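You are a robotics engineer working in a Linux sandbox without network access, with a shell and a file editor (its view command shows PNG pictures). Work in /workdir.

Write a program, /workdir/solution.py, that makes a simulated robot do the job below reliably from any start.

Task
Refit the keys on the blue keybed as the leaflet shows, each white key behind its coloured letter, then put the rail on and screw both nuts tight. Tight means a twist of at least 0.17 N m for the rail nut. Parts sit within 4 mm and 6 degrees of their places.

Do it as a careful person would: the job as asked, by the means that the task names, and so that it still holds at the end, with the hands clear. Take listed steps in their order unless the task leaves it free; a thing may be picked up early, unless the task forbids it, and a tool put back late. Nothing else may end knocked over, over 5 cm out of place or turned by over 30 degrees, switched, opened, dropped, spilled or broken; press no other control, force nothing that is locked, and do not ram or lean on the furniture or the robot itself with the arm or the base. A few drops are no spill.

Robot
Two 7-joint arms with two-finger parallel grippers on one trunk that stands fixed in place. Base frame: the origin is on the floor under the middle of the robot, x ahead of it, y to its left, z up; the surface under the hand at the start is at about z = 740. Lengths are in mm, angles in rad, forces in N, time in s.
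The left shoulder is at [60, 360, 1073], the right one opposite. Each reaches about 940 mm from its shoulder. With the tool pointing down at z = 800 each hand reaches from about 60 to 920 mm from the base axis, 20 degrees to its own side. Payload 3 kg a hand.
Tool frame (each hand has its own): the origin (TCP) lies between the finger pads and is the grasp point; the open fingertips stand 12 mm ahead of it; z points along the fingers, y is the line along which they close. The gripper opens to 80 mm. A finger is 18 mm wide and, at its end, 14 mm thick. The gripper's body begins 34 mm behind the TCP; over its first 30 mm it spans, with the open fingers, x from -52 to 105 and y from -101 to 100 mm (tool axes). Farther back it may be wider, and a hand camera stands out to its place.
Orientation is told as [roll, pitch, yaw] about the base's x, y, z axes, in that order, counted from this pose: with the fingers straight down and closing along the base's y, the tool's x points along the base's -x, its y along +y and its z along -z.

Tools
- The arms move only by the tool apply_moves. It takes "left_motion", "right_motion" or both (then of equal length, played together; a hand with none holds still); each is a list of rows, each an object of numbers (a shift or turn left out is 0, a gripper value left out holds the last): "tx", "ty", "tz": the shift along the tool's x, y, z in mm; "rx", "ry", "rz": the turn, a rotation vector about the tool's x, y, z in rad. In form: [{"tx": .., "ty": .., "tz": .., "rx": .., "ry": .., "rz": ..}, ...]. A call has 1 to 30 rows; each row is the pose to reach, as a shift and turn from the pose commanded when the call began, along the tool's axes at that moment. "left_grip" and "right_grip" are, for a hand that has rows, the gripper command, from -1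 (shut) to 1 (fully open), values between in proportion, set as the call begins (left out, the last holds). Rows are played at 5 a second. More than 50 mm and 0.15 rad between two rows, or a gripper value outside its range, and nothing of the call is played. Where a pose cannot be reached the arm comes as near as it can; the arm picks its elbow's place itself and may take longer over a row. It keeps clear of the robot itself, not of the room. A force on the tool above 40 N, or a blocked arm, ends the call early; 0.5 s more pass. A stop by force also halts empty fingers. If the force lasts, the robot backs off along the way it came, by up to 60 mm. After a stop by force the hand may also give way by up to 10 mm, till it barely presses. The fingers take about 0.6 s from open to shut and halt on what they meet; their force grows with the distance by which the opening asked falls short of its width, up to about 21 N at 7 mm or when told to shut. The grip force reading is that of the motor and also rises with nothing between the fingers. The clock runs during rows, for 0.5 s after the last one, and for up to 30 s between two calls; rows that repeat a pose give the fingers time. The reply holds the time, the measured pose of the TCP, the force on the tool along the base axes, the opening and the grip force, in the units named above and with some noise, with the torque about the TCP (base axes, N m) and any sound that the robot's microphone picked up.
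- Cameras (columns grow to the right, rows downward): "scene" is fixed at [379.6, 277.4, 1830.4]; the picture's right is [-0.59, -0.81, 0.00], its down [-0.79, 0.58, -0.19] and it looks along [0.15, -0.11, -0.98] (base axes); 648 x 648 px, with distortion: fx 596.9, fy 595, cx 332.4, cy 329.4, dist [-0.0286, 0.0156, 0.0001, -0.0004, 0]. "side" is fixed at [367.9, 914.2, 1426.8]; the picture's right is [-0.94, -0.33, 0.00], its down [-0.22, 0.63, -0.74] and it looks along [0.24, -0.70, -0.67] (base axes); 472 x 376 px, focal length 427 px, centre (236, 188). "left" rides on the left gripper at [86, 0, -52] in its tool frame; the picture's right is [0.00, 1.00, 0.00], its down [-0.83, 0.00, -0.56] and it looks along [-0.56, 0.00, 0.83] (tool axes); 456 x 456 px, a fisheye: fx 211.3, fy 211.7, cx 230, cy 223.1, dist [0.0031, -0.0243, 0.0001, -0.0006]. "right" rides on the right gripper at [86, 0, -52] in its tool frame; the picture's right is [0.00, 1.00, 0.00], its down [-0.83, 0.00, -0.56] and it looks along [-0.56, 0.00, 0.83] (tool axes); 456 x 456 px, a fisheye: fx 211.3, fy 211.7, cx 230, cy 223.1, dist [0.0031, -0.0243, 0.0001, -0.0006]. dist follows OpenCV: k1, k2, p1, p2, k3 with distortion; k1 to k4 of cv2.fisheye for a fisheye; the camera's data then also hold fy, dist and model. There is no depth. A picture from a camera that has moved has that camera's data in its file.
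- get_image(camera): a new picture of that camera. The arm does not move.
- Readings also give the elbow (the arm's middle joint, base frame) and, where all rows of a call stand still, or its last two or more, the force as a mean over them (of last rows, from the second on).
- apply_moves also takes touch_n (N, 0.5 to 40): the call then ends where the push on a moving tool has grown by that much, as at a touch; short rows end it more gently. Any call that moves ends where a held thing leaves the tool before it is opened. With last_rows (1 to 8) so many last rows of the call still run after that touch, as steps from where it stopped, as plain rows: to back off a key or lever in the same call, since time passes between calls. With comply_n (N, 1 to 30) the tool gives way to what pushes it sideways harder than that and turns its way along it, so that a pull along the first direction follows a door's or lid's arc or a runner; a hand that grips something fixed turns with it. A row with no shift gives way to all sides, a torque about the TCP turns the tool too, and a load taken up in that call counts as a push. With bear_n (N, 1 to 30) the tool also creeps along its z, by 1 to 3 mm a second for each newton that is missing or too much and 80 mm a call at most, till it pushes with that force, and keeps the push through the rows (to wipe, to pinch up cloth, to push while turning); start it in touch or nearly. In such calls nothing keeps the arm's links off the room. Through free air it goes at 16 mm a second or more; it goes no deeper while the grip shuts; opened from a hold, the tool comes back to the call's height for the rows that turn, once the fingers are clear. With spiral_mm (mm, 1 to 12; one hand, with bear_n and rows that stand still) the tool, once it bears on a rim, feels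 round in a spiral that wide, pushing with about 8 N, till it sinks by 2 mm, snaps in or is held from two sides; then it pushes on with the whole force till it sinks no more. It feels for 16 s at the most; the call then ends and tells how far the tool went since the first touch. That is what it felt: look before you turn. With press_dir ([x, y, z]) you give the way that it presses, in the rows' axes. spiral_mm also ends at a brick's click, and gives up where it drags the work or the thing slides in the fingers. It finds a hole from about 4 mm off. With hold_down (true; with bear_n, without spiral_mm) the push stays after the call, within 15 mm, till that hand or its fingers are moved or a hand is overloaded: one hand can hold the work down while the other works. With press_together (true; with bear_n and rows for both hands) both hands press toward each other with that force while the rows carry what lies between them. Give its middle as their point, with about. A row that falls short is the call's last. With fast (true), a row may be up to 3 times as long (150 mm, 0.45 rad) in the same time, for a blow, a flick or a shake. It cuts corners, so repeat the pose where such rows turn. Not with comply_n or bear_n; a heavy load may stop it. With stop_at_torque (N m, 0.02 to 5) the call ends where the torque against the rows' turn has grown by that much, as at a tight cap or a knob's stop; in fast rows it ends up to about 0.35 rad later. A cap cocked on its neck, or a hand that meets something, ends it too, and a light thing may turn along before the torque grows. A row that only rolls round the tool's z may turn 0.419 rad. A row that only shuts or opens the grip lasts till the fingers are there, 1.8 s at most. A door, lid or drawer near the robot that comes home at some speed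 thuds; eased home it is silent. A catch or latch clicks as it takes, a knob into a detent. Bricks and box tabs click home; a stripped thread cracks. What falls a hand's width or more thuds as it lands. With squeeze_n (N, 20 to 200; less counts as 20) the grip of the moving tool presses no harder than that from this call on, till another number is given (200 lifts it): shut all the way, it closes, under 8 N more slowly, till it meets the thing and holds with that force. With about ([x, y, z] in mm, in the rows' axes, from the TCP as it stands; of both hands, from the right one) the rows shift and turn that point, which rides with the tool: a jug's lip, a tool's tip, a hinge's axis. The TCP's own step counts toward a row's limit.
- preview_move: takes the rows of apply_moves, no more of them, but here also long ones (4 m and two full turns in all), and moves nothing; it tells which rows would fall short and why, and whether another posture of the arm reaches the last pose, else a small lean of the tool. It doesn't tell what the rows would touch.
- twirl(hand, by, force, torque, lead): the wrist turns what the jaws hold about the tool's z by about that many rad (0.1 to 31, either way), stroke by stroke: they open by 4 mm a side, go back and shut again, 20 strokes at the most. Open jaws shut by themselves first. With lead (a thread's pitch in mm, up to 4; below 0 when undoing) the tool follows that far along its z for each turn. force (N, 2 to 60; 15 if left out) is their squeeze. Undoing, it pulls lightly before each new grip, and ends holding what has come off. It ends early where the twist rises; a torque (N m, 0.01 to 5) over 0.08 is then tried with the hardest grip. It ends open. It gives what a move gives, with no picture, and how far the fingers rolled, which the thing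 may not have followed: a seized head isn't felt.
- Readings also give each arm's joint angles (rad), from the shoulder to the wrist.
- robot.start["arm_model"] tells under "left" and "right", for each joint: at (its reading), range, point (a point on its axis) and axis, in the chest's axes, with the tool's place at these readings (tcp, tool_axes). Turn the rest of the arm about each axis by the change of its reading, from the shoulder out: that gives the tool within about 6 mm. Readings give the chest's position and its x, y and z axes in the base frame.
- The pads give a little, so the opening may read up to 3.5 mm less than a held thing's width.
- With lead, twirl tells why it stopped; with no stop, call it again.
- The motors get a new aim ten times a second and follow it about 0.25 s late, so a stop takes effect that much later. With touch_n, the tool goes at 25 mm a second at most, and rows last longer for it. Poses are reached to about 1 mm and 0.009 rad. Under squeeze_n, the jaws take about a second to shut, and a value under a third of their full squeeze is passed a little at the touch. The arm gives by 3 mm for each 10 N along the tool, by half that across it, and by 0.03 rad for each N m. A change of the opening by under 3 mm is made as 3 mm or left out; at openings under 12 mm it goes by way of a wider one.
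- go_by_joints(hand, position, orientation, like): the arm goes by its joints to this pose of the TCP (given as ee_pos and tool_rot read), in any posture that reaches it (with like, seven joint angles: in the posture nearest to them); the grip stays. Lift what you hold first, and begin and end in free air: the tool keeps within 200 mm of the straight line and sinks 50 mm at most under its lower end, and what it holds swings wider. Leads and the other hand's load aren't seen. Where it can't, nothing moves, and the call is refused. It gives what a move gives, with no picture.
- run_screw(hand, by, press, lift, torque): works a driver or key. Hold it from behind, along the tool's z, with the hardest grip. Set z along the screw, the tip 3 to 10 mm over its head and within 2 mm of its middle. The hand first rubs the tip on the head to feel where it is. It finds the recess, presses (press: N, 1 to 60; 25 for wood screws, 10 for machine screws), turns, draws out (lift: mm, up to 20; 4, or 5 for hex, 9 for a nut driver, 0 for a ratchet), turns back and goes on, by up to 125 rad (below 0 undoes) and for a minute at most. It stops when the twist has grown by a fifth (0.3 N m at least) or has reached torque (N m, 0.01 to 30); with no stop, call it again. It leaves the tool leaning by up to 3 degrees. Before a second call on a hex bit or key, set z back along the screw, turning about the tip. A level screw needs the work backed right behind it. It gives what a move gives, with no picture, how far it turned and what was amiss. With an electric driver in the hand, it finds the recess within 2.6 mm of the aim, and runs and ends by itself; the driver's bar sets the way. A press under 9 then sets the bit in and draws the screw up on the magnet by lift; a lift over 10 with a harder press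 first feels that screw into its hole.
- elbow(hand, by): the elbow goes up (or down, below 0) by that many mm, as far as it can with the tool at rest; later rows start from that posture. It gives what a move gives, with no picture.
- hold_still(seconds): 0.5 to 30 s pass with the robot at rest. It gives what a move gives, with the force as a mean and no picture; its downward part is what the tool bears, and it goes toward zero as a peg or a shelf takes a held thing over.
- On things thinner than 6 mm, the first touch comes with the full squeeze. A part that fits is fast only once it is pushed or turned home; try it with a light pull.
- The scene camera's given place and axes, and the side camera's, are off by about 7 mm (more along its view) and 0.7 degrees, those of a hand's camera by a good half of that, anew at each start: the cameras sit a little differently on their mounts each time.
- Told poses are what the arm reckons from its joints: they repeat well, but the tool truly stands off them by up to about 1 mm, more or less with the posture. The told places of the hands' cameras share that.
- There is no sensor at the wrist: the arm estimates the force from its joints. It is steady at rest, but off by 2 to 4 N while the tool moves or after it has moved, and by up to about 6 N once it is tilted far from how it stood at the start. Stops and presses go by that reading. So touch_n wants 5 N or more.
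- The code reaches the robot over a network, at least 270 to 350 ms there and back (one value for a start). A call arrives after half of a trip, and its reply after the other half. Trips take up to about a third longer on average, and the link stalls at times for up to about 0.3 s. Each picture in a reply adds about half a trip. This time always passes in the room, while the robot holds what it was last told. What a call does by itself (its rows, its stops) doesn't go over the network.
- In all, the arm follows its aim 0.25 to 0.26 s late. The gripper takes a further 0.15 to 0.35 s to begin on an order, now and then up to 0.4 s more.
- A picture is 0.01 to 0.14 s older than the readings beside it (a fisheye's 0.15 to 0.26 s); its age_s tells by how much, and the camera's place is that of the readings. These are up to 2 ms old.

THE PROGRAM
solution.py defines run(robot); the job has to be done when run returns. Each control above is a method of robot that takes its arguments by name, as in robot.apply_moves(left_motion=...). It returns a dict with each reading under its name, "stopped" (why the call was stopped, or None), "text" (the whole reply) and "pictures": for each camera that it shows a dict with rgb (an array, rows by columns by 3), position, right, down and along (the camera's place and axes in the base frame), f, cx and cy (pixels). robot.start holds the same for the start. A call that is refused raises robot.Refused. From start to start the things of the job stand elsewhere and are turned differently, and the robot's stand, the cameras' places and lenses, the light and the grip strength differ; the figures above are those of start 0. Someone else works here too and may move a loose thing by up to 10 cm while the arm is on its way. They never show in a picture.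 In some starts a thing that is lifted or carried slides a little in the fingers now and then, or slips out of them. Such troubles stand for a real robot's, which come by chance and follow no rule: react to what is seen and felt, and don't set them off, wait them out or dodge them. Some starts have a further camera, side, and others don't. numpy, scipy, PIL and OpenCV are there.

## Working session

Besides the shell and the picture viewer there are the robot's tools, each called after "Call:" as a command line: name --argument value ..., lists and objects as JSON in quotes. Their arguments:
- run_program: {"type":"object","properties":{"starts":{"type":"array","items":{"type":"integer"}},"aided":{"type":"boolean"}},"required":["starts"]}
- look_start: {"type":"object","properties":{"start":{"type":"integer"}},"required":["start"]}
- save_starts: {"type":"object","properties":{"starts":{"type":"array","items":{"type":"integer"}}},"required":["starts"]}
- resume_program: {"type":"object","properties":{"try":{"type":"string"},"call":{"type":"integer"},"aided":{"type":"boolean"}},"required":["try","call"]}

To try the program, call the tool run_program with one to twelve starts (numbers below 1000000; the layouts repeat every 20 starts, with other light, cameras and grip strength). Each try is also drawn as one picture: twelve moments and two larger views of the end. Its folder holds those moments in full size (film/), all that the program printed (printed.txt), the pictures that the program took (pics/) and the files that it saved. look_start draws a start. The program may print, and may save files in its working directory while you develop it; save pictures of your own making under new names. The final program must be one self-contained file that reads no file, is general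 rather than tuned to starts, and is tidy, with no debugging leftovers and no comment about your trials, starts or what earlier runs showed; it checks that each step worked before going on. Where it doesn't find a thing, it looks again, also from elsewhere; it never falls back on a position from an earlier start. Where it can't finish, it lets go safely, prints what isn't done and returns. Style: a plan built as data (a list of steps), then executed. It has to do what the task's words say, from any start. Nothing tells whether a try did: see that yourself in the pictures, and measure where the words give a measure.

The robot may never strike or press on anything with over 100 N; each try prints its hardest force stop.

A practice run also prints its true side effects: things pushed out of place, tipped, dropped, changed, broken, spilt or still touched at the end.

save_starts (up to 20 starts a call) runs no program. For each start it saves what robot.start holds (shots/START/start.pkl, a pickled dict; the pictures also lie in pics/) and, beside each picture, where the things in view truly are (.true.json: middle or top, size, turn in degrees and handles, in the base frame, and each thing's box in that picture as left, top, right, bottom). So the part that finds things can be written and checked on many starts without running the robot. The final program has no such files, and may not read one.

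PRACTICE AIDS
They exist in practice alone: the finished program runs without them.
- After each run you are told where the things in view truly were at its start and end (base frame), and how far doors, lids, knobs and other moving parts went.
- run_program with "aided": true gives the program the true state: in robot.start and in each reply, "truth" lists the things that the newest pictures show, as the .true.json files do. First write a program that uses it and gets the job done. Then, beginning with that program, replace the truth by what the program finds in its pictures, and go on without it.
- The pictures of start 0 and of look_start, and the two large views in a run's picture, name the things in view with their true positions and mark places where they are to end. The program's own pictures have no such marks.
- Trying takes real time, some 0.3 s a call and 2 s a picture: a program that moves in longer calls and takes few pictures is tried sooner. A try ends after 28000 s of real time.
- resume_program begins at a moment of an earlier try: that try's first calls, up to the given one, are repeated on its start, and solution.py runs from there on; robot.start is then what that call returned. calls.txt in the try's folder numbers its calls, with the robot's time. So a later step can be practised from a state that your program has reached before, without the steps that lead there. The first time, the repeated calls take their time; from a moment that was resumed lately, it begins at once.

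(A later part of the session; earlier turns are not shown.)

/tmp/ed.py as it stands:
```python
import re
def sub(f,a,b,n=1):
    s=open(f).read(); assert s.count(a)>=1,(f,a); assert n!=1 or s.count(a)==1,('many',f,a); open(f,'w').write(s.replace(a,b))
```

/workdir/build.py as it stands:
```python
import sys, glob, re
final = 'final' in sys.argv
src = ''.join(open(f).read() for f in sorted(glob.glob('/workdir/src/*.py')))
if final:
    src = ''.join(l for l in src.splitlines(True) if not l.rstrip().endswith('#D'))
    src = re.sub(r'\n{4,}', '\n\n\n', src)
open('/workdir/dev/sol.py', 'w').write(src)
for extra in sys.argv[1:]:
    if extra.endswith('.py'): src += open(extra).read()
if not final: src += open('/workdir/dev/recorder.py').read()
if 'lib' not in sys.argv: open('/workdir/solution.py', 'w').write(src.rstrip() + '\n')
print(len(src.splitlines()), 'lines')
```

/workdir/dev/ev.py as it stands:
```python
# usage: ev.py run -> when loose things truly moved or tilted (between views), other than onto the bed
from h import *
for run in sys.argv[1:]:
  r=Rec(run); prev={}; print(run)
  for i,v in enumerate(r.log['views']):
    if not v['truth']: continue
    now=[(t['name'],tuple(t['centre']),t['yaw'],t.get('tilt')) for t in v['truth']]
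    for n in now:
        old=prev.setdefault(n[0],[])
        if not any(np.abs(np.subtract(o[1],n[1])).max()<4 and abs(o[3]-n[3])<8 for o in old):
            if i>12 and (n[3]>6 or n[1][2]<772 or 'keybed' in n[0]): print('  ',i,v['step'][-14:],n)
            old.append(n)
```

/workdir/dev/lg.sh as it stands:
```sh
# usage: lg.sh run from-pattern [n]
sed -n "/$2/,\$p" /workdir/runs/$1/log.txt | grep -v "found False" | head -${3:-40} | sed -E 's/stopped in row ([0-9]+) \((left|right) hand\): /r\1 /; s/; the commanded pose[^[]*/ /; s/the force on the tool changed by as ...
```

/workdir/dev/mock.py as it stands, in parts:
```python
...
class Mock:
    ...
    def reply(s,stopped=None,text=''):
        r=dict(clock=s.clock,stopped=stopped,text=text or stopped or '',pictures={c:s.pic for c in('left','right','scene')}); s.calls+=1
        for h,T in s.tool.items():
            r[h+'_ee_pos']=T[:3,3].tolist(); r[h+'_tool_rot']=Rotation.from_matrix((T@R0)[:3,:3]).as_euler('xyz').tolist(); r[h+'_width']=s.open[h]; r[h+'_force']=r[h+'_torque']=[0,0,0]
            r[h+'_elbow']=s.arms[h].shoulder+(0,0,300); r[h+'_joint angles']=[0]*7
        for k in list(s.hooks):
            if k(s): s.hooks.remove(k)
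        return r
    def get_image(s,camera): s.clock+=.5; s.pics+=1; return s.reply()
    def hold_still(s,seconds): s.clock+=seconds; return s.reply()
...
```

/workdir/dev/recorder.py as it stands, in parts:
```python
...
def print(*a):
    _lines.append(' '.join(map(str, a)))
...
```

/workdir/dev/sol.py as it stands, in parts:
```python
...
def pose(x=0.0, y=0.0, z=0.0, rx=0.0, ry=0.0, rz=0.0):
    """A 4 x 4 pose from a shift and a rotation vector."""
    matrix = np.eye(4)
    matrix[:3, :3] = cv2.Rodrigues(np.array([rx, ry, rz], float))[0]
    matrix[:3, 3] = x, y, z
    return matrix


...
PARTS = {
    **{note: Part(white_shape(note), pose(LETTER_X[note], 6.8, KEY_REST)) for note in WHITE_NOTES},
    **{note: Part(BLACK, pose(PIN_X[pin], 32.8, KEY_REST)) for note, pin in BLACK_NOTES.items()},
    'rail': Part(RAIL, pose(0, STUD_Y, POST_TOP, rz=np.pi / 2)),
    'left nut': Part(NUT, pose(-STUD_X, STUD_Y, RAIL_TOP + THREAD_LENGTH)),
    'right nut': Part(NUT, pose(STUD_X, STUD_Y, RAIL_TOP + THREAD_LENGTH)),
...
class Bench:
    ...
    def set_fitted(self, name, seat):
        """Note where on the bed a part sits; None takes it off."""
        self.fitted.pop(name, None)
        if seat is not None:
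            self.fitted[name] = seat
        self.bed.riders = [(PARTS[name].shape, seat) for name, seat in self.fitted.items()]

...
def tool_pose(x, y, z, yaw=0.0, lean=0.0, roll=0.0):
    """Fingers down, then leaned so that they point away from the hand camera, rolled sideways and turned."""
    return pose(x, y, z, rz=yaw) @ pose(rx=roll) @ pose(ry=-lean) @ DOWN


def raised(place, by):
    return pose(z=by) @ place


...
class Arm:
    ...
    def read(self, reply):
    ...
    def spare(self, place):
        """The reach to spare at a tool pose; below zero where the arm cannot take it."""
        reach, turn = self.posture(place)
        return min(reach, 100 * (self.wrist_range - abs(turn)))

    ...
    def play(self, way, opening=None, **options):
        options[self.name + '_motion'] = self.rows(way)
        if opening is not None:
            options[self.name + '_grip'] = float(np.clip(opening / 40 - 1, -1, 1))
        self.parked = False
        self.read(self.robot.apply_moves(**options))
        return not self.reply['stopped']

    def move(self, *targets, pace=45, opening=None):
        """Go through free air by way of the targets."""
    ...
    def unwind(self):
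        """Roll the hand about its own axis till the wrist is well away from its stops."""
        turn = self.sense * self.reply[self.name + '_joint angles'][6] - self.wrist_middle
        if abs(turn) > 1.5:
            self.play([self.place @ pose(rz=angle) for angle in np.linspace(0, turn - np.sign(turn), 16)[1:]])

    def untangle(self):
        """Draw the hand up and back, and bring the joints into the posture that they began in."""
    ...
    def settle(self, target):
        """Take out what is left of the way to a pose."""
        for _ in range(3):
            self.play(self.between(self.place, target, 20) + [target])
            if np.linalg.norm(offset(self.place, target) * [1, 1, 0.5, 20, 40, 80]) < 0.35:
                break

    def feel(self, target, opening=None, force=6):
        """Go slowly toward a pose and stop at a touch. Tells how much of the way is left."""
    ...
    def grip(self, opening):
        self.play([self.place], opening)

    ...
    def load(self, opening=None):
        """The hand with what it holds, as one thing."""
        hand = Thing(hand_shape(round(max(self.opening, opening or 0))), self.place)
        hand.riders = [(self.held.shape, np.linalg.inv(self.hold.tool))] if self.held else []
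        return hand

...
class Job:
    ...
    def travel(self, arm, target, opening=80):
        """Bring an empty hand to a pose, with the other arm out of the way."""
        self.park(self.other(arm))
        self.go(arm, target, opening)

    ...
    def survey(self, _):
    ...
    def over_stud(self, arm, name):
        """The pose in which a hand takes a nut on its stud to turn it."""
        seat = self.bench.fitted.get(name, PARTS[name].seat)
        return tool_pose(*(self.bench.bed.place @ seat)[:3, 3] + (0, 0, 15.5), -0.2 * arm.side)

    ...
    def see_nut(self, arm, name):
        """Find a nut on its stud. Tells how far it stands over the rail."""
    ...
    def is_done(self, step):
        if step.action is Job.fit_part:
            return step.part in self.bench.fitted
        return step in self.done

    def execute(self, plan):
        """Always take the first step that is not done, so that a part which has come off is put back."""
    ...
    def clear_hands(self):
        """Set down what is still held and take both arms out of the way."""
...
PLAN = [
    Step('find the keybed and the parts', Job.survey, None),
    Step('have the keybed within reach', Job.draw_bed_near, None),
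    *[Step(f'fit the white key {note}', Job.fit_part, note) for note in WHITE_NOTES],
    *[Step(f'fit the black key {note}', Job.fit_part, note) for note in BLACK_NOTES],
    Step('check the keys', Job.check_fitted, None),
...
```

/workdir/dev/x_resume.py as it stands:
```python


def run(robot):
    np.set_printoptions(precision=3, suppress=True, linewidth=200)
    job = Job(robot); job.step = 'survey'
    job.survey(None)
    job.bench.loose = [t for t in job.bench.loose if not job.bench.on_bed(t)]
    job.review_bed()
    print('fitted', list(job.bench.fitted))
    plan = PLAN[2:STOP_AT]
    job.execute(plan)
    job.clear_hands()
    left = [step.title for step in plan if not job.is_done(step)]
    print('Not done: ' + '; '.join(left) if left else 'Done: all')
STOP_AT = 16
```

```bash
cd /workdir; python3 - <<'E'
import sys; sys.path.insert(0,'/tmp')
from ed import sub
f='dev/x_resume.py'
sub(f,"    job.survey(None)\n","    for n in list(PARTS)[:9]: job.bench.set_fitted(n, PARTS[n].seat)\n    job.survey(None)\n")
E
python3 build.py dev/x_resume.py; bash dev/lg.sh 014_start39 "." 4; python3 dev/ev.py 013_start39 2>&1 | cut -c1-170 | head
```

```text
1744 lines
 elbow [-0.36, -0.415, -0.175, 2.637, -0.084, 0.913, -0.459] 
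bed [601.1 150.1 739.9] 0.34
bed [644.6 140.9 739.9] 0.09
Traceback (most recent call last):
013_start39
   44 he white key B ('black key', (557.0, -41.0, 755.0), 59.0, 90)
   44 he white key B ('purple dot key', (551.0, 22.0, 750.0), -90.0, 0)
   52 he white key B ('purple dot key', (437.0, 87.0, 750.0), 0.0, 0)
   68 ck key D sharp ('black key', (566.0, 308.0, 755.0), 72.0, 90)
```

Call:
resume_program --try "013_start39" --call 244 --aided true

```text
start 39: the program ran to its end; ended at 839 s after 193 calls; force stops 0; side effects: none; picture: runs/015_start39/film.png
truly, at the start (base frame, mm): blue keybed middle [601.0, 149.0, 781.0], turned -97.0 degrees; red dot key middle [514.0, -130.0, 759.0], turned -91.0 degrees; black key middle [546.0, 520.0, 764.0], turned -90.0 degrees; orange dot key middle [520.0, 473.0, 759.0], turned -90.0 degrees; black key middle [540.0, -84.0, 764.0], turned -91.0 degrees; yellow dot key middle [520.0, 332.0, 759.0], turned -90.0 degrees; green dot key middle [500.0, -286.0, 759.0], turned -113.0 degrees; black key middle [546.0, 379.0, 764.0], turned -90.0 degrees; teal dot key middle [520.0, 567.0, 759.0], turned -90.0 degrees; black key middle [538.0, -225.0, 764.0], turned -91.0 degrees; blue dot key middle [515.0, -36.0, 759.0], turned -91.0 degrees; black key middle [674.0, -101.0, 764.0], turned -1.0 degrees; purple dot key middle [513.0, -177.0, 759.0], turned -91.0 degrees; pink dot key middle [520.0, 426.0, 759.0], turned -90.0 degrees; key rail middle [680.0, 450.0, 763.0], turned -90.0 degrees; rail nut middle [672.0, -217.0, 756.0], turned -91.0 degrees
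truly, at the end (base frame, mm): blue keybed middle [601.0, 150.0, 781.0], turned -97.0 degrees; red dot key middle [618.0, 231.0, 777.0], turned -97.0 degrees; black key middle [643.0, 218.0, 782.0], turned -97.0 degrees; orange dot key middle [615.0, 208.0, 777.0], turned -97.0 degrees; black key middle [631.0, 122.0, 782.0], turned -97.0 degrees; yellow dot key middle [612.0, 184.0, 777.0], turned -97.0 degrees; green dot key middle [610.0, 161.0, 777.0], turned -97.0 degrees; black key middle [628.0, 96.0, 782.0], turned -97.0 degrees; teal dot key middle [607.0, 138.0, 777.0], turned -97.0 degrees; black key middle [639.0, 190.0, 782.0], turned -97.0 degrees; blue dot key middle [605.0, 114.0, 777.0], turned -97.0 degrees; black key middle [635.0, 149.0, 782.0], turned -97.0 degrees; purple dot key middle [601.0, 91.0, 777.0], turned -97.0 degrees; pink dot key middle [598.0, 68.0, 777.0], turned -97.0 degrees; key rail middle [680.0, 449.0, 763.0], turned -90.0 degrees; rail nut middle [672.0, -217.0, 756.0], turned -91.0 degrees
fit the black key G sharp: the part is not to be seen
Done: all
real 515 cpu 155
```

```bash
cd /workdir; bash dev/lg.sh 015_start39 "^fit the black key G sharp 0" 50
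```

```text
fit the black key G sharp 0 574
fit the black key G sharp: the part is not to be seen
fit the black key G sharp 1 574
 look again None
 elbow [-0.225, -0.414, -0.302, 2.621, -0.15, 0.92, -0.412] 
 found True black [549. -54. 755.] roll -1.61 pitch 0 115 0.89 1.0
 found True black [566. 323. 755.] roll 1.53 pitch 0 91 0.84 1.0
 aside to [435.986 65.989 739.507] 0 quarters (3, np.float64(-0.03617634951962678)) right [0. -57. -35.63 -0.24 -0.24 -1.56]
 pick left moved [-0.315 0.65 -0.118 -0. 0 0.015] match 0.85 hold [-9.5 45.6 -10. -1.21 1.21 -1.21] spare 113
 between [1.086 0.463 0.36 0 -0.033 -0.011] 0.64
 meet [-0.468 -0.244 -0.971 -0.015 -0. -0.029] 0.7
 elbow [-2.813, 0.59, 2.304, 2.606, -0.504, 1.021, -0.14] 
 STOP right [435.6 10. 777.2] r4 touch [-0.9, -2.0, 1.1]
 STOP right [435.2 9.8 777.2] r2 touch [-1.1, -2.2, 2.4]
 pick right moved [0.039 1.657 -3.531 0 -0.011 -0.017] match 0.94 hold [0. 3. -34.1 0. 0. -1.57] spare 227
 between [-0.358 -2.31 1.512 0 0 0.001] 0.82
 held [0.747 0.136 1.124 0 0 -0.007] 0.9 bed [0.141 0.069 -0.371 0. 0 -0.003] 0.86
 down: rise 13.1 left [-0.5 -0.3 0.4] z 812.2 F [1.3, -1.0, 1.2]
 SHORT right [-3. 0.42 -3. 0. 0. -0. ] [397. -560. 1017.] [0.55, -0.78, -1.031, 2.588, -0.721, 1.143, 0.033]
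 elbow [-0.269, -0.414, -0.26, 2.623, -0.129, 0.929, -0.426] 
 seated True (np.float64(0.87), 9, np.float64(0.7)) bed 0.81
fit the black key A sharp 0 747
 aside to [458.853 209.134 740.34 ] 0 quarters (1, np.float64(-0.03693505922710161)) right [0. -57. -35.63 -0.24 -0.24 -1.56]
 pick left moved [-0.548 0.629 0.416 0. -0. -0.013] match 0.92 hold [9.5 45.6 -10. 1.31 -1.31 -1.14] spare 229
 between [1.243 0.235 -0.382 0 -0.032 0.012] 0.87
 meet [3.414 0.405 -1.374 0 0 0.013] 0.77
 elbow [-2.806, 0.602, 2.297, 2.609, -0.518, 1.026, -0.122] 
 STOP right [459.4 153.1 775.2] r4 touch [1.3, -1.8, 2.2]
 STOP right [459.5 153.3 775.3] r2 touch [1.6, -1.4, 1.7]
 pick right moved [0.548 0.789 -0.77 0 0. 0.002] match 0.83 hold [0. 3. -34.1 0. 0. -1.57] spare 102
 between [-0.563 -2.066 0.323 0. 0 -0. ] 0.85
 held [0.577 0.2 1.1 -0.011 0 -0.004] 0.78 bed [0 -0.456 -1.16 -0. 0. -0.002] 0.83
 held [0.343 -0.086 0.197 0 0 -0.003] 0.78 bed [0.181 -0.111 0 0. -0. -0.001] 0.83
 down: rise 13.8 left [-0.3 -0.2 -0.5] z 813.1 F [1.1, -1.4, 0.2]
 seated True (np.float64(0.83), 6, np.float64(0.4)) bed 0.84
check the keys 0 818
 elbow [-0.131, -0.424, -0.4, 2.623, -0.195, 0.923, -0.38] 
 elbow [-2.817, 0.593, 2.302, 2.609, -0.51, 1.018, -0.138] 
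Done: all
```

View /workdir/runs/015_start39/film.png

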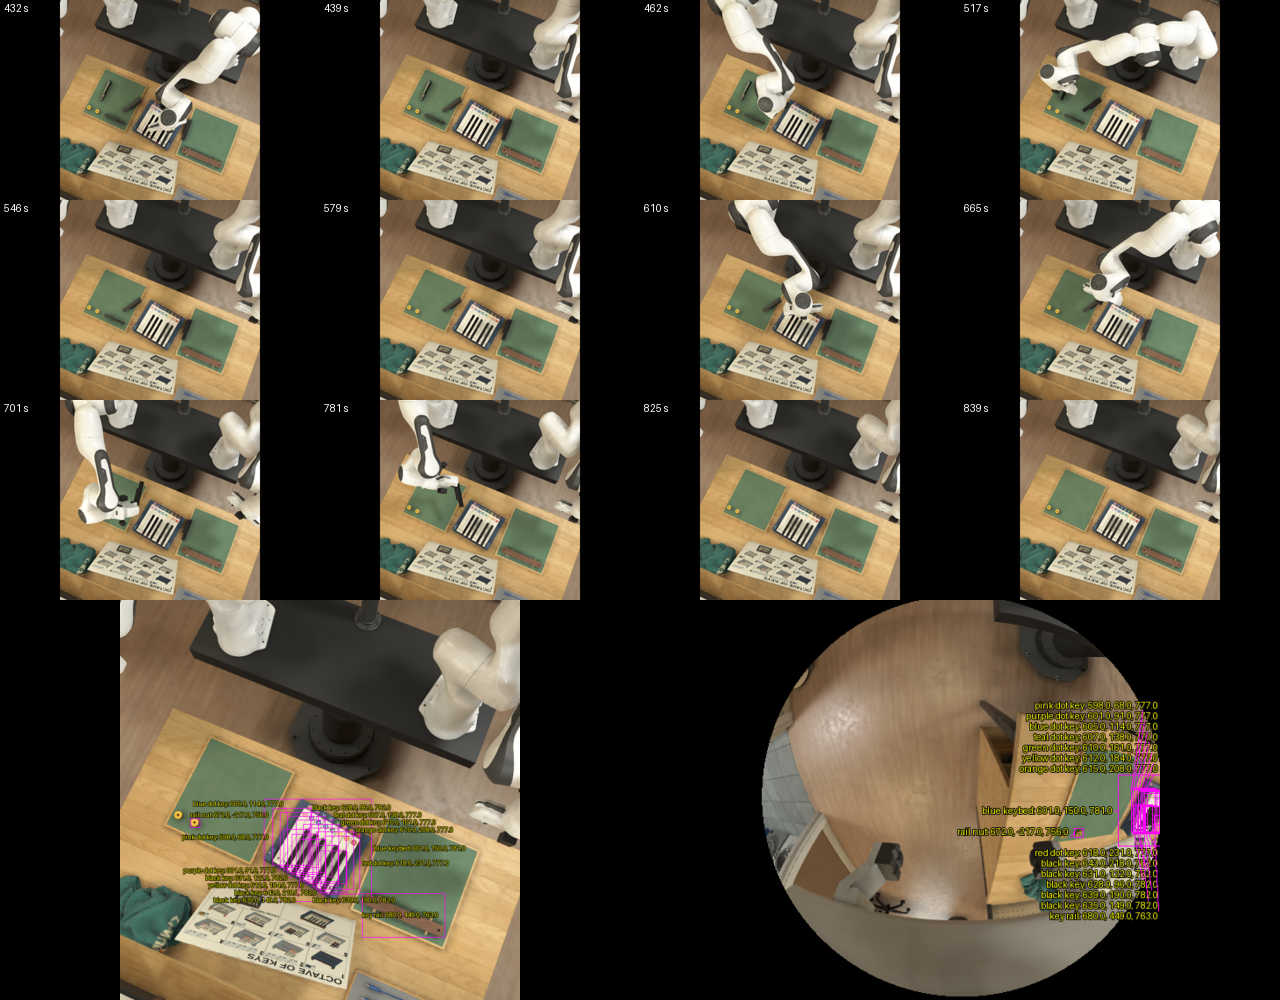

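```bash
cd /workdir; for r in 013_start20 013_start21 013_start27 011_start0 011_start2; do echo $r; grep -E "^  (twirl|nut)" runs/$r/log.txt | cut -c1-140 | head -14; done; tail -3 runs/015_start39/calls.txt; ls runs/015_start39
```

```text
013_start20
  nut True 0.77 [ 0.01  0.04  0.08 -0.    0.   -0.  ]
  twirl 761 19.373 [-0.5  0.  -3.2] [-0.24, -0.04, -0.05] []
  nut True 0.77 [-0.05 -0.12 -3.14 -0.    0.    0.  ]
  twirl 850 18.762 [-0.5  0.2 -2.1] [0.1, -0.03, 0.17] []
  nut True 0.82 [ 0.1  -0.1  -6.1   0.01  0.   -0.  ]
  nut True 0.79 [ 0.34 -0.06 -0.08 -0.    0.    0.  ]
  twirl 935 19.548 [-1.2 -0.4 -3.3] [-0.29, 0.05, 0.09] []
  nut True 0.92 [ 0.67 -1.41 -2.48  0.   -0.04  0.01]
  twirl 1027 18.954 [-0.6 -0.5 -2.8] [-0.35, -0.09, 0.1] []
  nut True 0.81 [ 0.22 -0.17 -6.03  0.    0.   -0.  ]
013_start21
  nut True 0.76 [-0.27 -0.09  0.52  0.   -0.    0.  ]
  twirl 708 19.199 [ 0.3  1.3 -2. ] [0.05, 0.01, 0.1] []
  nut True 0.88 [-0.27 -0.18 -2.69  0.    0.    0.  ]
  twirl 790 19.199 [ 0.9  0.6 -1.8] [0.05, 0.0, 0.06] []
  nut True 0.72 [-0.18 -0.11 -5.39 -0.    0.    0.  ]
  twirl 877 16.074 [0.5 2.1 2.7] [-0.05, 0.08, 0.02] []
  nut True 0.78 [-0.49 -0.2  -5.57  0.01 -0.   -0.  ]
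  twirl 957 8.727 [-0.4  1.3  0.5] [0.02, -0.11, -0.14] []
  nut True 0.66 [-0.34 -0.16 -5.58  0.   -0.   -0.  ]
  nut True 0.88 [ 0.16 -0.07 -0.15 -0.    0.   -0.  ]
  twirl 1034 19.373 [-0.5  0.5 -0.8] [0.03, 0.09, 0.0] []
  nut True 0.84 [ 0.4  -0.18 -3.39 -0.    0.   -0.  ]
  twirl 1116 19.373 [-0.6  0.9 -2.4] [0.13, -0.08, -0.02] []
  nut True 0.85 [ 0.23 -0.27 -6.42  0.01 -0.    0.  ]
013_start27
  nut True 0.92 [-0.12 -0.11  0.    0.01 -0.    0.  ]
  twirl 838 19.024 [ 0.2  1.8 -2.6] [0.11, -0.05, 0.06] []
  nut True 0.85 [-0.15 -0.3  -3.27  0.01 -0.    0.  ]
  twirl 932 18.85 [-1.  -0.7 -3.1] [0.11, 0.15, -0.01] []
  nut True 0.65 [-0.12 -0.08 -6.06  0.    0.   -0.  ]
  nut True 0.8 [ 0.27 -0.16 -0.02  0.    0.   -0.  ]
  twirl 1022 19.548 [ 1.6  0.3 -4.2] [0.03, 0.06, -0.06] []
011_start0
011_start2
435 832.1 s get_image
436 837.2 s apply_moves
437 838.6 s elbow
calls.txt
film
film.png
log.txt
pics
printed.txt
rec.pkl
solution.py
```

```bash
cd /workdir; cat > dev/x_twist.py <<'E'


def twist_curve(job, name):
    arm = max(job.arms, key=lambda arm: (min(arm.spare(job.over_stud(arm, name)), 40), not arm.parked))
    tool = job.over_stud(arm, name)
    job.travel(arm, raised(tool, 28), 36); arm.settle(raised(tool, 20)); arm.feel(tool)
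    r0 = job.robot.hold_still(seconds=1); arm.grip(0); r = job.robot.hold_still(seconds=1); arm.read(r)
    out = [r0[arm.name + '_torque'][2], r[arm.name + '_torque'][2]]
    for k in range(8):
        arm.play([arm.place @ pose(rz=0.03)] * 3); out.append(arm.reply[arm.name + '_torque'][2])
    print('  curve', name, arm.name, arm.opening, arm.reply[arm.name + '_finger_force'], out)
    arm.grip(36); r = job.robot.hold_still(seconds=1); print('  free', r[arm.name + '_torque'])


_twirl = Job.twirl
def _tw(self, arm, name, by, torque):
    robot = self.robot
    class R:
        def __getattr__(s, k): return getattr(robot, k)
        def twirl(s, **k):
            r = robot.twirl(**k); print('  text', [l for l in r['text'].splitlines() if ':' not in l[:22] or 'stop' in l or 'roll' in l][:4]); return r
    self.robot = R()
    try: return _twirl(self, arm, name, by, torque)
    finally: self.robot = robot
Job.twirl = _tw


def run(robot):
    np.set_printoptions(precision=3, suppress=True, linewidth=200)
    job = Job(robot); job.step = 'survey'
    L = job.arms[0]
    print('  before', L.reply['left_joint angles'], robot.start['left_joint angles'])
    robot.start['left_joint angles'] = [0.127, 0.045, 0.087, 2.091, -0.005, 1.005, 0.218]
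    L.untangle(); print('  after', L.reply['left_joint angles'], L.reply['clock'], L.reply['text'][:200])
    for n in list(PARTS)[:13]: job.bench.set_fitted(n, PARTS[n].seat)
    job.survey(None)
    plan = PLAN[16:]
    job.execute(plan)
    for name in ('left nut', 'right nut'): twist_curve(job, name)
    job.clear_hands()
    left = [step.title for step in plan if not job.is_done(step)]
    print('Not done: ' + '; '.join(left) if left else 'Done: all')
E
python3 build.py dev/x_twist.py
```

```text
1770 lines
```

Call:
resume_program --try "015_start39" --call 437 --aided true

```text
start 39: the program ran to its end; ended at 1445 s after 176 calls; force stops 0; side effects: none; picture: runs/016_start39/film.png
truly, at the start (base frame, mm): blue keybed middle [601.0, 149.0, 781.0], turned -97.0 degrees; red dot key middle [514.0, -130.0, 759.0], turned -91.0 degrees; black key middle [546.0, 520.0, 764.0], turned -90.0 degrees; orange dot key middle [520.0, 473.0, 759.0], turned -90.0 degrees; black key middle [540.0, -84.0, 764.0], turned -91.0 degrees; yellow dot key middle [520.0, 332.0, 759.0], turned -90.0 degrees; green dot key middle [500.0, -286.0, 759.0], turned -113.0 degrees; black key middle [546.0, 379.0, 764.0], turned -90.0 degrees; teal dot key middle [520.0, 567.0, 759.0], turned -90.0 degrees; black key middle [538.0, -225.0, 764.0], turned -91.0 degrees; blue dot key middle [515.0, -36.0, 759.0], turned -91.0 degrees; black key middle [674.0, -101.0, 764.0], turned -1.0 degrees; purple dot key middle [513.0, -177.0, 759.0], turned -91.0 degrees; pink dot key middle [520.0, 426.0, 759.0], turned -90.0 degrees; key rail middle [680.0, 450.0, 763.0], turned -90.0 degrees; rail nut middle [672.0, -217.0, 756.0], turned -91.0 degrees
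truly, at the end (base frame, mm): blue keybed middle [600.0, 150.0, 781.0], turned -97.0 degrees; red dot key middle [617.0, 231.0, 777.0], turned -97.0 degrees; black key middle [642.0, 218.0, 782.0], turned -97.0 degrees; orange dot key middle [615.0, 207.0, 777.0], turned -97.0 degrees; black key middle [630.0, 122.0, 782.0], turned -97.0 degrees; yellow dot key middle [611.0, 184.0, 777.0], turned -97.0 degrees; green dot key middle [609.0, 160.0, 777.0], turned -97.0 degrees; black key middle [627.0, 96.0, 782.0], turned -97.0 degrees; teal dot key middle [606.0, 137.0, 777.0], turned -97.0 degrees; black key middle [638.0, 190.0, 782.0], turned -97.0 degrees; blue dot key middle [604.0, 114.0, 777.0], turned -97.0 degrees; black key middle [634.0, 149.0, 782.0], turned -97.0 degrees; purple dot key middle [600.0, 90.0, 777.0], turned -97.0 degrees; pink dot key middle [598.0, 67.0, 777.0], turned -97.0 degrees; key rail middle [682.0, 139.0, 805.0], turned -97.0 degrees; rail nut middle [695.0, 247.0, 818.0], turned 13.0 degrees
Done: all
real 912 cpu 30
```

```bash
cd /workdir; grep -E "^  (twirl|nut|text|curve|free|before|after|SHORT)|^[a-z]" runs/016_start39/log.txt | cut -c1-260; python3 -c "
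import pickle,numpy as np; r=pickle.load(open('shots/0/start.pkl','rb')); print(np.array(r['arm_model']['left']['range']).ravel())"
```

```text
  before [-2.817, 0.593, 2.302, 2.609, -0.51, 1.018, -0.138] [-2.817, 0.593, 2.302, 2.609, -0.51, 1.018, -0.138]
  after [-0.239, -0.717, 0.049, 2.726, 0.037, 1.131, -0.218] 858.2 clock: 858.2
left_ee_pos: [379.6, 420.1, 1069.7]
left_tool_rot: [-0.002, 0.0, 0.0]
left_force: [-0.1, -1.9, 0.5]
left_torque: [0.12, -0.19, -0.03]
left_width: 79.6
left_finger_force: 0.1
left_joint an
bed [601.2 149.9 739.9] 0.78
leaflet [763. 114. 740.] 0.13 0.69
survey [601.  149.8 739.9] -1.695 [array([-1.178, -2.266,  0.493,  0.002,  0.003,  0.003]), array([-2.571,  3.528, -4.107, -0.003, -0.001,  0.012])] missing []
put the rail on 0 908
put the left nut on 0 952
put the right nut on 0 990
screw the left nut tight 0 1024
  nut True 0.83 [-0.08 -0.05 -0.31 -0.   -0.   -0.  ]
  text ['fingers rolled: 19.548']
  twirl 1110 19.548 [-0.1  0.3 -0.8] [-0.12, 0.02, 0.1] []
  nut True 0.81 [-0.14 -0.05 -3.54 -0.    0.    0.  ]
  text ['fingers rolled: 18.623', 'stopped: the twist at the wrist rose to the torque asked for']
  twirl 1202 18.623 [-1.5 -0.6 -1.8] [0.02, -0.28, 0.08] []
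  nut True 0.73 [ 0.17 -0.06 -6.55  0.    0.   -0.  ]
screw the right nut tight 0 1207
  nut True 0.85 [ 0.47 -0.07 -0.05 -0.    0.   -0.  ]
  text ['fingers rolled: 19.722']
  twirl 1283 19.722 [-0.5 -0.4 -1.7] [-0.15, -0.07, 0.0] []
  nut True 0.91 [ 0.5  -0.26 -3.17  0.02  0.02 -0.01]
  text ['fingers rolled: 18.343', 'stopped: the twist at the wrist rose to the torque asked for']
  twirl 1374 18.343 [-1.1 -0.4 -2.1] [0.06, -0.17, 0.12] []
  nut True 0.74 [ 0.38 -0.16 -5.96 -0.   -0.   -0.  ]
check all parts 0 1379
  curve left nut left 23.1 40.9 [-0.18, -0.08, 0.01, 0.12, 0.34, 0.3, 0.41, 0.16, 0.25, 0.08]
  free [-0.1, -0.26, 0.0]
  curve right nut left 22.4 41.0 [0.07, 0.11, 0.24, 0.23, 0.12, -0.05, -0.3, -0.14, -0.3, -0.02]
  free [-0.05, -0.19, 0.05]
[-2.86234  2.86234 -1.72788  1.72788 -2.86234  2.86234  0.10472  3.03687
 -2.86234  2.86234 -0.57596  3.12414 -3.64774  2.07694]
```

```bash
cd /workdir; python3 - <<'E'
import pickle
L=pickle.load(open('runs/016_start39/rec.pkl','rb'))
for v in L['views'][-9:]:
    for t in v['truth'] or []:
        if 'nut' in t['name']: print(v['step'],{k:t[k] for k in t if k not in('box',)})
E
grep -n twirl runs/016_start39/calls.txt; sed -n '/twirl/,+5p' runs/016_start39/calls.txt | head -8
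```

```text
put the right nut on {'name': 'rail nut', 'centre': [696.0, 247.0, 824.0], 'size': [24.0, 24.0, 14.0], 'yaw': 47.0, 'tilt': 0, 'foot_top_z': [817.0, 831.0]}
screw the left nut tight {'name': 'rail nut', 'centre': [696.0, 247.0, 824.0], 'size': [24.0, 24.0, 14.0], 'yaw': 47.0, 'tilt': 0, 'foot_top_z': [817.0, 831.0]}
screw the left nut tight {'name': 'rail nut', 'centre': [696.0, 247.0, 821.0], 'size': [24.0, 24.0, 14.0], 'yaw': 15.0, 'tilt': 0, 'foot_top_z': [814.0, 828.0]}
screw the left nut tight {'name': 'rail nut', 'centre': [695.0, 247.0, 818.0], 'size': [24.0, 24.0, 14.0], 'yaw': 20.0, 'tilt': 0, 'foot_top_z': [811.0, 825.0]}
screw the right nut tight {'name': 'rail nut', 'centre': [695.0, 247.0, 818.0], 'size': [24.0, 24.0, 14.0], 'yaw': 20.0, 'tilt': 0, 'foot_top_z': [811.0, 825.0]}
screw the right nut tight {'name': 'rail nut', 'centre': [695.0, 247.0, 818.0], 'size': [24.0, 24.0, 14.0], 'yaw': 20.0, 'tilt': 0, 'foot_top_z': [811.0, 825.0]}
screw the right nut tight {'name': 'rail nut', 'centre': [695.0, 247.0, 818.0], 'size': [24.0, 24.0, 14.0], 'yaw': 20.0, 'tilt': 0, 'foot_top_z': [811.0, 825.0]}
check all parts {'name': 'rail nut', 'centre': [695.0, 247.0, 818.0], 'size': [24.0, 24.0, 14.0], 'yaw': 20.0, 'tilt': 0, 'foot_top_z': [811.0, 825.0]}
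check all parts {'name': 'rail nut', 'centre': [695.0, 247.0, 818.0], 'size': [24.0, 24.0, 14.0], 'yaw': 20.0, 'tilt': 0, 'foot_top_z': [811.0, 825.0]}
536:536 1110.3 s twirl
546:546 1201.5 s twirl
557:557 1282.9 s twirl
567:567 1373.7 s twirl
536 1110.3 s twirl
537 1114.1 s apply_moves
538 1115.3 s apply_moves
539 1119.9 s apply_moves
540 1120.2 s get_image
541 1122.8 s apply_moves
546 1201.5 s twirl
547 1202.8 s apply_moves
```

```bash
cd /workdir; cat > dev/x_twist2.py <<'E'


def run(robot):
    np.set_printoptions(precision=3, suppress=True, linewidth=200)
    job = Job(robot); job.step = 'x'; arm = job.arms[0]
    def yaw():
        r = robot.get_image(camera='left')
        return [(t['yaw'], t['foot_top_z'][0]) for t in r['truth'] if 'nut' in t['name']]
    job.bench.bed.place = pose(600.7, 149.8, 739.9, rz=-1.695)
    for n in list(PARTS): job.bench.set_fitted(n, PARTS[n].seat)
    tool = tool_pose(695.6, 247, 811 + 15.5, -0.2)
    for by, torque in ((17.5, 0.05), (3, 0.05), (3, 0.1), (3, 0.14), (3, 0.17), (3, 0.2), (3, 0.23), (3, 0.23), (3, 0.27), (3, 0.32), (3, 0.4), (3, 0.6)):
        arm.move(raised(tool, 30), opening=36); arm.settle(raised(tool, 20)); arm.feel(raised(tool, 3 * (by > 5)))
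        arm.read(robot.twirl(hand='left', by=by, force=20, torque=torque, lead=1)); r = arm.reply
        arm.unwind()
        print('  tw', torque, r.get('fingers rolled'), [l[:110] for l in r['text'].splitlines() if 'stop' in l or 'sound' in l or 'heard' in l], yaw())
E
python3 build.py dev/x_twist2.py
```

```text
1744 lines
```

Call:
resume_program --try "016_start39" --call 540 --aided true

```text
start 39: the program ran to its end; ended at 1060 s after 4 calls; force stops 0; side effects: none; picture: runs/017_start39/film.png
truly, at the start (base frame, mm): blue keybed middle [601.0, 149.0, 781.0], turned -97.0 degrees; red dot key middle [514.0, -130.0, 759.0], turned -91.0 degrees; black key middle [546.0, 520.0, 764.0], turned -90.0 degrees; orange dot key middle [520.0, 473.0, 759.0], turned -90.0 degrees; black key middle [540.0, -84.0, 764.0], turned -91.0 degrees; yellow dot key middle [520.0, 332.0, 759.0], turned -90.0 degrees; green dot key middle [500.0, -286.0, 759.0], turned -113.0 degrees; black key middle [546.0, 379.0, 764.0], turned -90.0 degrees; teal dot key middle [520.0, 567.0, 759.0], turned -90.0 degrees; black key middle [538.0, -225.0, 764.0], turned -91.0 degrees; blue dot key middle [515.0, -36.0, 759.0], turned -91.0 degrees; black key middle [674.0, -101.0, 764.0], turned -1.0 degrees; purple dot key middle [513.0, -177.0, 759.0], turned -91.0 degrees; pink dot key middle [520.0, 426.0, 759.0], turned -90.0 degrees; key rail middle [680.0, 450.0, 763.0], turned -90.0 degrees; rail nut middle [672.0, -217.0, 756.0], turned -91.0 degrees
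truly, at the end (base frame, mm): blue keybed middle [601.0, 150.0, 781.0], turned -97.0 degrees; red dot key middle [618.0, 231.0, 777.0], turned -97.0 degrees; black key middle [643.0, 218.0, 782.0], turned -97.0 degrees; orange dot key middle [615.0, 208.0, 777.0], turned -97.0 degrees; black key middle [631.0, 122.0, 782.0], turned -97.0 degrees; yellow dot key middle [612.0, 184.0, 777.0], turned -97.0 degrees; green dot key middle [610.0, 161.0, 777.0], turned -97.0 degrees; black key middle [628.0, 96.0, 782.0], turned -97.0 degrees; teal dot key middle [607.0, 138.0, 777.0], turned -97.0 degrees; black key middle [639.0, 190.0, 782.0], turned -97.0 degrees; blue dot key middle [605.0, 114.0, 777.0], turned -97.0 degrees; black key middle [635.0, 149.0, 782.0], turned -97.0 degrees; purple dot key middle [601.0, 91.0, 777.0], turned -97.0 degrees; pink dot key middle [598.0, 68.0, 777.0], turned -97.0 degrees; key rail middle [683.0, 140.0, 805.0], turned -97.0 degrees; rail nut middle [732.0, 199.0, 751.0], turned 128.0 degrees
37, in run
    try: _run(_Robot(robot))
         ~~~~^^^^^^^^^^^^^^^
  File "solution.py", line 1688, in run
    arm.move(raised(tool, 30), opening=36); arm.settle(raised(tool, 20)); arm.feel(raised(tool, 3 * (by > 5)))
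    ~~~~~~~~^^^^^^^^^^^^^^^^^^^^^^^^^^^^^^
  File "solution.py", line 945, in move
    raise Trouble(f'the {self.name} arm cannot reach its aim')
<run_path>.Trouble: the left arm cannot reach its aim


real 5 cpu 0
```

```bash
cd /workdir; cat runs/017_start39/log.txt | cut -c1-200
```

```text
  SHORT left [ 8.8  23.13  0.57  0.02 -0.   -2.55] [700. 280. 857.] [1.18, 1.48, -1.489, 1.754, 1.513, 1.468, 2.073]
  SHORT left [ 8.79 23.33  0.62  0.02 -0.   -2.55] [700. 280. 857.] [1.18, 1.48, -1.489, 1.754, 1.513, 1.468, 2.073]
  elbow [1.18, 1.48, -1.489, 1.754, 1.513, 1.468, 2.073] 
  SHORT left [ 8.73 23.22  0.62  0.02 -0.   -2.55] [700. 280. 857.] [1.18, 1.48, -1.489, 1.754, 1.513, 1.468, 2.073]
Traceback (most recent call last):
  File "solution.py", line 1737, in run
    try: _run(_Robot(robot))
         ~~~~^^^^^^^^^^^^^^^
  File "solution.py", line 1688, in run
    arm.move(raised(tool, 30), opening=36); arm.settle(raised(tool, 20)); arm.feel(raised(tool, 3 * (by > 5)))
    ~~~~~~~~^^^^^^^^^^^^^^^^^^^^^^^^^^^^^^
  File "solution.py", line 945, in move
    raise Trouble(f'the {self.name} arm cannot reach its aim')
<run_path>.Trouble: the left arm cannot reach its aim
```

```bash
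cd /workdir; diff <(sed -n 440,541p runs/016_start39/calls.txt | awk '{print $1,$2,$4}') <(sed -n 440,541p runs/017_start39/calls.txt | awk '{print $1,$2,$4}') | head -5; paste <(sed -n '240p;244p;245p;300p;437p;480p;500p;510p;520p;530p;536p' runs/016_start39/calls.txt) <(sed -n '240p;244p;245p;300p;437p;480p;500p;510p;520p;530p;536p' runs/017_start39/calls.txt); ls runs/017_start39/film | head -20; cat runs/017_start39/printed.txt | head -5
```

```text
1,62c1,62
< 440 858.2 go_by_joints
< 441 860.1 apply_moves
< 442 861.3 apply_moves
< 443 861.6 get_image
240 427.3 s get_image	240 427.3 s get_image
244 432.6 s get_image	244 432.6 s get_image
245 435.8 s apply_moves	245 435.8 s apply_moves
300 554.4 s apply_moves	300 554.4 s apply_moves
437 838.6 s elbow	437 838.6 s elbow
480 941.2 s apply_moves	480 941.0 s apply_moves
500 979.7 s apply_moves	500 979.8 s apply_moves
510 997.6 s get_image	510 997.6 s get_image
520 1014.4 s apply_moves	520 1015.0 s apply_moves
530 1035.6 s get_image	530 1035.6 s get_image
536 1110.3 s twirl	536 1047.2 s twirl
00_837s.png
01_837s.png
02_882s.png
03_882s.png
04_930s.png
05_930s.png
06_980s.png
07_980s.png
08_1032s.png
09_1032s.png
10_1060s.png
11_1060s.png
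37, in run
    try: _run(_Robot(robot))
         ~~~~^^^^^^^^^^^^^^^
  File "solution.py", line 1688, in run
    arm.move(raised(tool, 30), opening=36); arm.settle(raised(tool, 20)); arm.feel(raised(tool, 3 * (by > 5)))
```

```bash
cd /workdir; python3 - <<'E'
import cv2,numpy as np,glob
fs=sorted(glob.glob('runs/017_start39/film/*.png'))
ims=[cv2.imread(f) for f in fs]; print([i.shape for i in ims][:4])
a=[cv2.resize(ims[k][300:560,130:420],None,fx=1.6,fy=1.6) for k in (6,8,10)]
cv2.imwrite('v/a.png',np.hstack(a))
E
bash dev/lg.sh 016_start39 "^put the left nut" 16; sed -n 497,514p runs/016_start39/calls.txt | tr '\n' ';'; echo; sed -n 497,514p runs/017_start39/calls.txt | tr '\n' ';'
```

```text
[(400, 640, 3), (400, 640, 3), (400, 640, 3), (400, 640, 3)]
put the left nut on 0 952
 pick left moved [0.856 -1.645 0.115 -0. 0 -0. ] match 0.93 hold [0. 0. -17.28 0.31 0.31 -1.55] spare 22
 between [0.579 -0.397 0.546 0 -0.015 -0.976] 0.8
 held [0.186 1.916 0.644 0 0. -0. ] 0.89 bed [-0.056 0.524 0.246 0. 0. -0.003] 0.68
 STOP left [695.7 247.5 834.8] r2 touch [0.2, -1.6, -0.3]
 STOP left [695.7 247.5 834.8] r1 touch [0.1, -0.9, 0.6]
 down: rise -1.5 left [1.2 -0. -1.6] z 834.8 F [0.1, -0.9, 0.6]
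 seated True (np.float64(0.87), 10, np.float64(0.5)) bed 0.71
put the right nut on 0 990
 pick right moved [-0.735 0.689 0.136 -0. 0 0. ] match 0.91 hold [0. 0. -15.5 0. 0. -1.57] spare 180
 between [-0.309 -0.848 1.696 0 0 0.541] 0.95
 held [-0.279 0.162 2.32 0 0 -0. ] 0.97 bed [-1.234 -0.39 0.616 0. 0. -0.003] 0.62
 STOP right [668.6 33.6 831.4] r2 touch [1.8, -0.7, 2.0]
 STOP right [668.6 33.6 831.4] r1 touch [1.8, -0.7, 1.6]
 down: rise -1.5 left [0.4 0.3 -2.1] z 831.4 F [1.8, -0.7, 1.6]
 seated True (np.float64(0.95), 11, np.float64(0.3)) bed 0.84
497 976.4 s apply_moves;498 976.7 s get_image;499 978.5 s apply_moves;500 979.7 s apply_moves;501 980.9 s apply_moves;502 982.6 s apply_moves;503 983.9 s apply_moves;504 985.6 s apply_moves;505 986.8 s apply_moves;506 989.8 s apply_moves;507 990.1 s get_image;508 994.1 s apply_moves;509 997.3 s apply_moves;510 997.6 s get_image;511 999.2 s apply_moves;512 1001.4 s apply_moves;513 1001.7 s get_image;514 1003.3 s apply_moves;
497 976.6 s apply_moves;498 976.8 s get_image;499 978.6 s apply_moves;500 979.8 s apply_moves;501 981.0 s apply_moves;502 982.6 s apply_moves;503 983.6 s apply_moves;504 985.7 s apply_moves;505 986.9 s apply_moves;506 989.9 s apply_moves;507 990.2 s get_image;508 994.1 s apply_moves;509 997.3 s apply_moves;510 997.6 s get_image;511 999.7 s apply_moves;512 1001.9 s apply_moves;513 1002.2 s get_image;514 1003.8 s apply_moves;
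```

View /workdir/v/a.png

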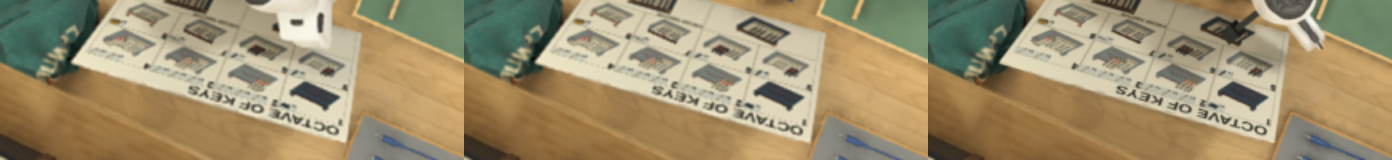

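```bash
cd /workdir; cat > dev/x_twist2.py <<'E'


def run(robot):
    np.set_printoptions(precision=3, suppress=True, linewidth=200)
    job = Job(robot); job.step = 'survey'
    arm = job.arms[0]
    robot.start['left_joint angles'] = [0.127, 0.045, 0.087, 2.091, -0.005, 1.005, 0.218]
    arm.untangle()
    for n in list(PARTS)[:13]: job.bench.set_fitted(n, PARTS[n].seat)
    job.survey(None)
    job.execute(PLAN[16:18])
    def yaw():
        job.see_nut(arm, 'left nut')
        return [(t['yaw'], t['foot_top_z'][0]) for t in robot.truth if 'nut' in t['name']]
    print('  tw', yaw())
    for by, torque in ((19, 0.05), (17, 0.05), (3, 0.05), (3, 0.1), (3, 0.14), (3, 0.17), (3, 0.2), (3, 0.23), (3, 0.23), (3, 0.27), (3, 0.32), (3, 0.4), (3, 0.6)):
        tool = job.over_stud(arm, 'left nut')
        job.travel(arm, raised(tool, 28), 36); arm.settle(raised(tool, 20)); arm.feel(tool)
        arm.read(robot.twirl(hand='left', by=by, force=20, torque=torque, lead=1)); r = arm.reply
        arm.unwind()
        print('  tw', torque, r.get('fingers rolled'), [l[:110] for l in r['text'].splitlines() if 'stop' in l or 'sound' in l or 'heard' in l], yaw())
E
python3 build.py dev/x_twist2.py
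```

```text
1749 lines
```

Call:
resume_program --try "015_start39" --call 437 --aided true

```text
start 39: the program ran to its end; ended at 1444 s after 197 calls; force stops 0; side effects: none; picture: runs/018_start39/film.png
truly, at the start (base frame, mm): blue keybed middle [601.0, 149.0, 781.0], turned -97.0 degrees; red dot key middle [514.0, -130.0, 759.0], turned -91.0 degrees; black key middle [546.0, 520.0, 764.0], turned -90.0 degrees; orange dot key middle [520.0, 473.0, 759.0], turned -90.0 degrees; black key middle [540.0, -84.0, 764.0], turned -91.0 degrees; yellow dot key middle [520.0, 332.0, 759.0], turned -90.0 degrees; green dot key middle [500.0, -286.0, 759.0], turned -113.0 degrees; black key middle [546.0, 379.0, 764.0], turned -90.0 degrees; teal dot key middle [520.0, 567.0, 759.0], turned -90.0 degrees; black key middle [538.0, -225.0, 764.0], turned -91.0 degrees; blue dot key middle [515.0, -36.0, 759.0], turned -91.0 degrees; black key middle [674.0, -101.0, 764.0], turned -1.0 degrees; purple dot key middle [513.0, -177.0, 759.0], turned -91.0 degrees; pink dot key middle [520.0, 426.0, 759.0], turned -90.0 degrees; key rail middle [680.0, 450.0, 763.0], turned -90.0 degrees; rail nut middle [672.0, -217.0, 756.0], turned -91.0 degrees
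truly, at the end (base frame, mm): blue keybed middle [601.0, 151.0, 781.0], turned -97.0 degrees; red dot key middle [618.0, 231.0, 777.0], turned -97.0 degrees; black key middle [643.0, 219.0, 782.0], turned -97.0 degrees; orange dot key middle [615.0, 208.0, 777.0], turned -97.0 degrees; black key middle [631.0, 123.0, 782.0], turned -97.0 degrees; yellow dot key middle [612.0, 185.0, 777.0], turned -97.0 degrees; green dot key middle [610.0, 161.0, 777.0], turned -97.0 degrees; black key middle [628.0, 97.0, 782.0], turned -97.0 degrees; teal dot key middle [607.0, 138.0, 777.0], turned -97.0 degrees; black key middle [639.0, 191.0, 782.0], turned -97.0 degrees; blue dot key middle [605.0, 115.0, 777.0], turned -97.0 degrees; black key middle [635.0, 150.0, 782.0], turned -97.0 degrees; purple dot key middle [601.0, 91.0, 777.0], turned -97.0 degrees; pink dot key middle [599.0, 68.0, 777.0], turned -97.0 degrees; key rail middle [683.0, 140.0, 805.0], turned -97.0 degrees; rail nut middle [695.0, 248.0, 818.0], turned 26.0 degrees

real 906 cpu 32
```

```bash
cd /workdir; grep -E "^  tw|^[a-zT]" runs/018_start39/log.txt | cut -c1-200
```

```text
bed [601.2 149.8 739.9] 0.78
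leaflet [763. 114. 740.] 0.13 0.69
survey [601.  149.6 739.9] -1.694 [array([-1.164, -2.253,  0.695,  0.002,  0.003,  0.003]), array([-2.68 ,  3.575, -4.183, -0.003, -0.001,  0.011])] missing []
put the rail on 0 908
put the left nut on 0 956
  tw [(47.0, 817.0)]
  tw 0.05 5.376 ['stopped: the twist at the wrist rose to the torque asked for'] [(114.0, 816.0)]
  tw 0.05 3.56 ['stopped: the twist at the wrist rose to the torque asked for'] [(-89.0, 816.0)]
  tw 0.05 3.002 [] [(101.0, 815.0)]
  tw 0.1 3.002 [] [(-71.0, 815.0)]
  tw 0.14 3.002 [] [(115.0, 814.0)]
  tw 0.17 3.002 [] [(-58.0, 814.0)]
  tw 0.2 3.002 [] [(131.0, 813.0)]
  tw 0.23 3.002 [] [(-39.0, 813.0)]
  tw 0.23 3.002 [] [(154.0, 812.0)]
  tw 0.27 3.002 [] [(-19.0, 812.0)]
  tw 0.32 3.002 [] [(168.0, 811.0)]
  tw 0.4 3.002 [] [(29.0, 811.0)]
  tw 0.6 3.002 [] [(26.0, 811.0)]
```

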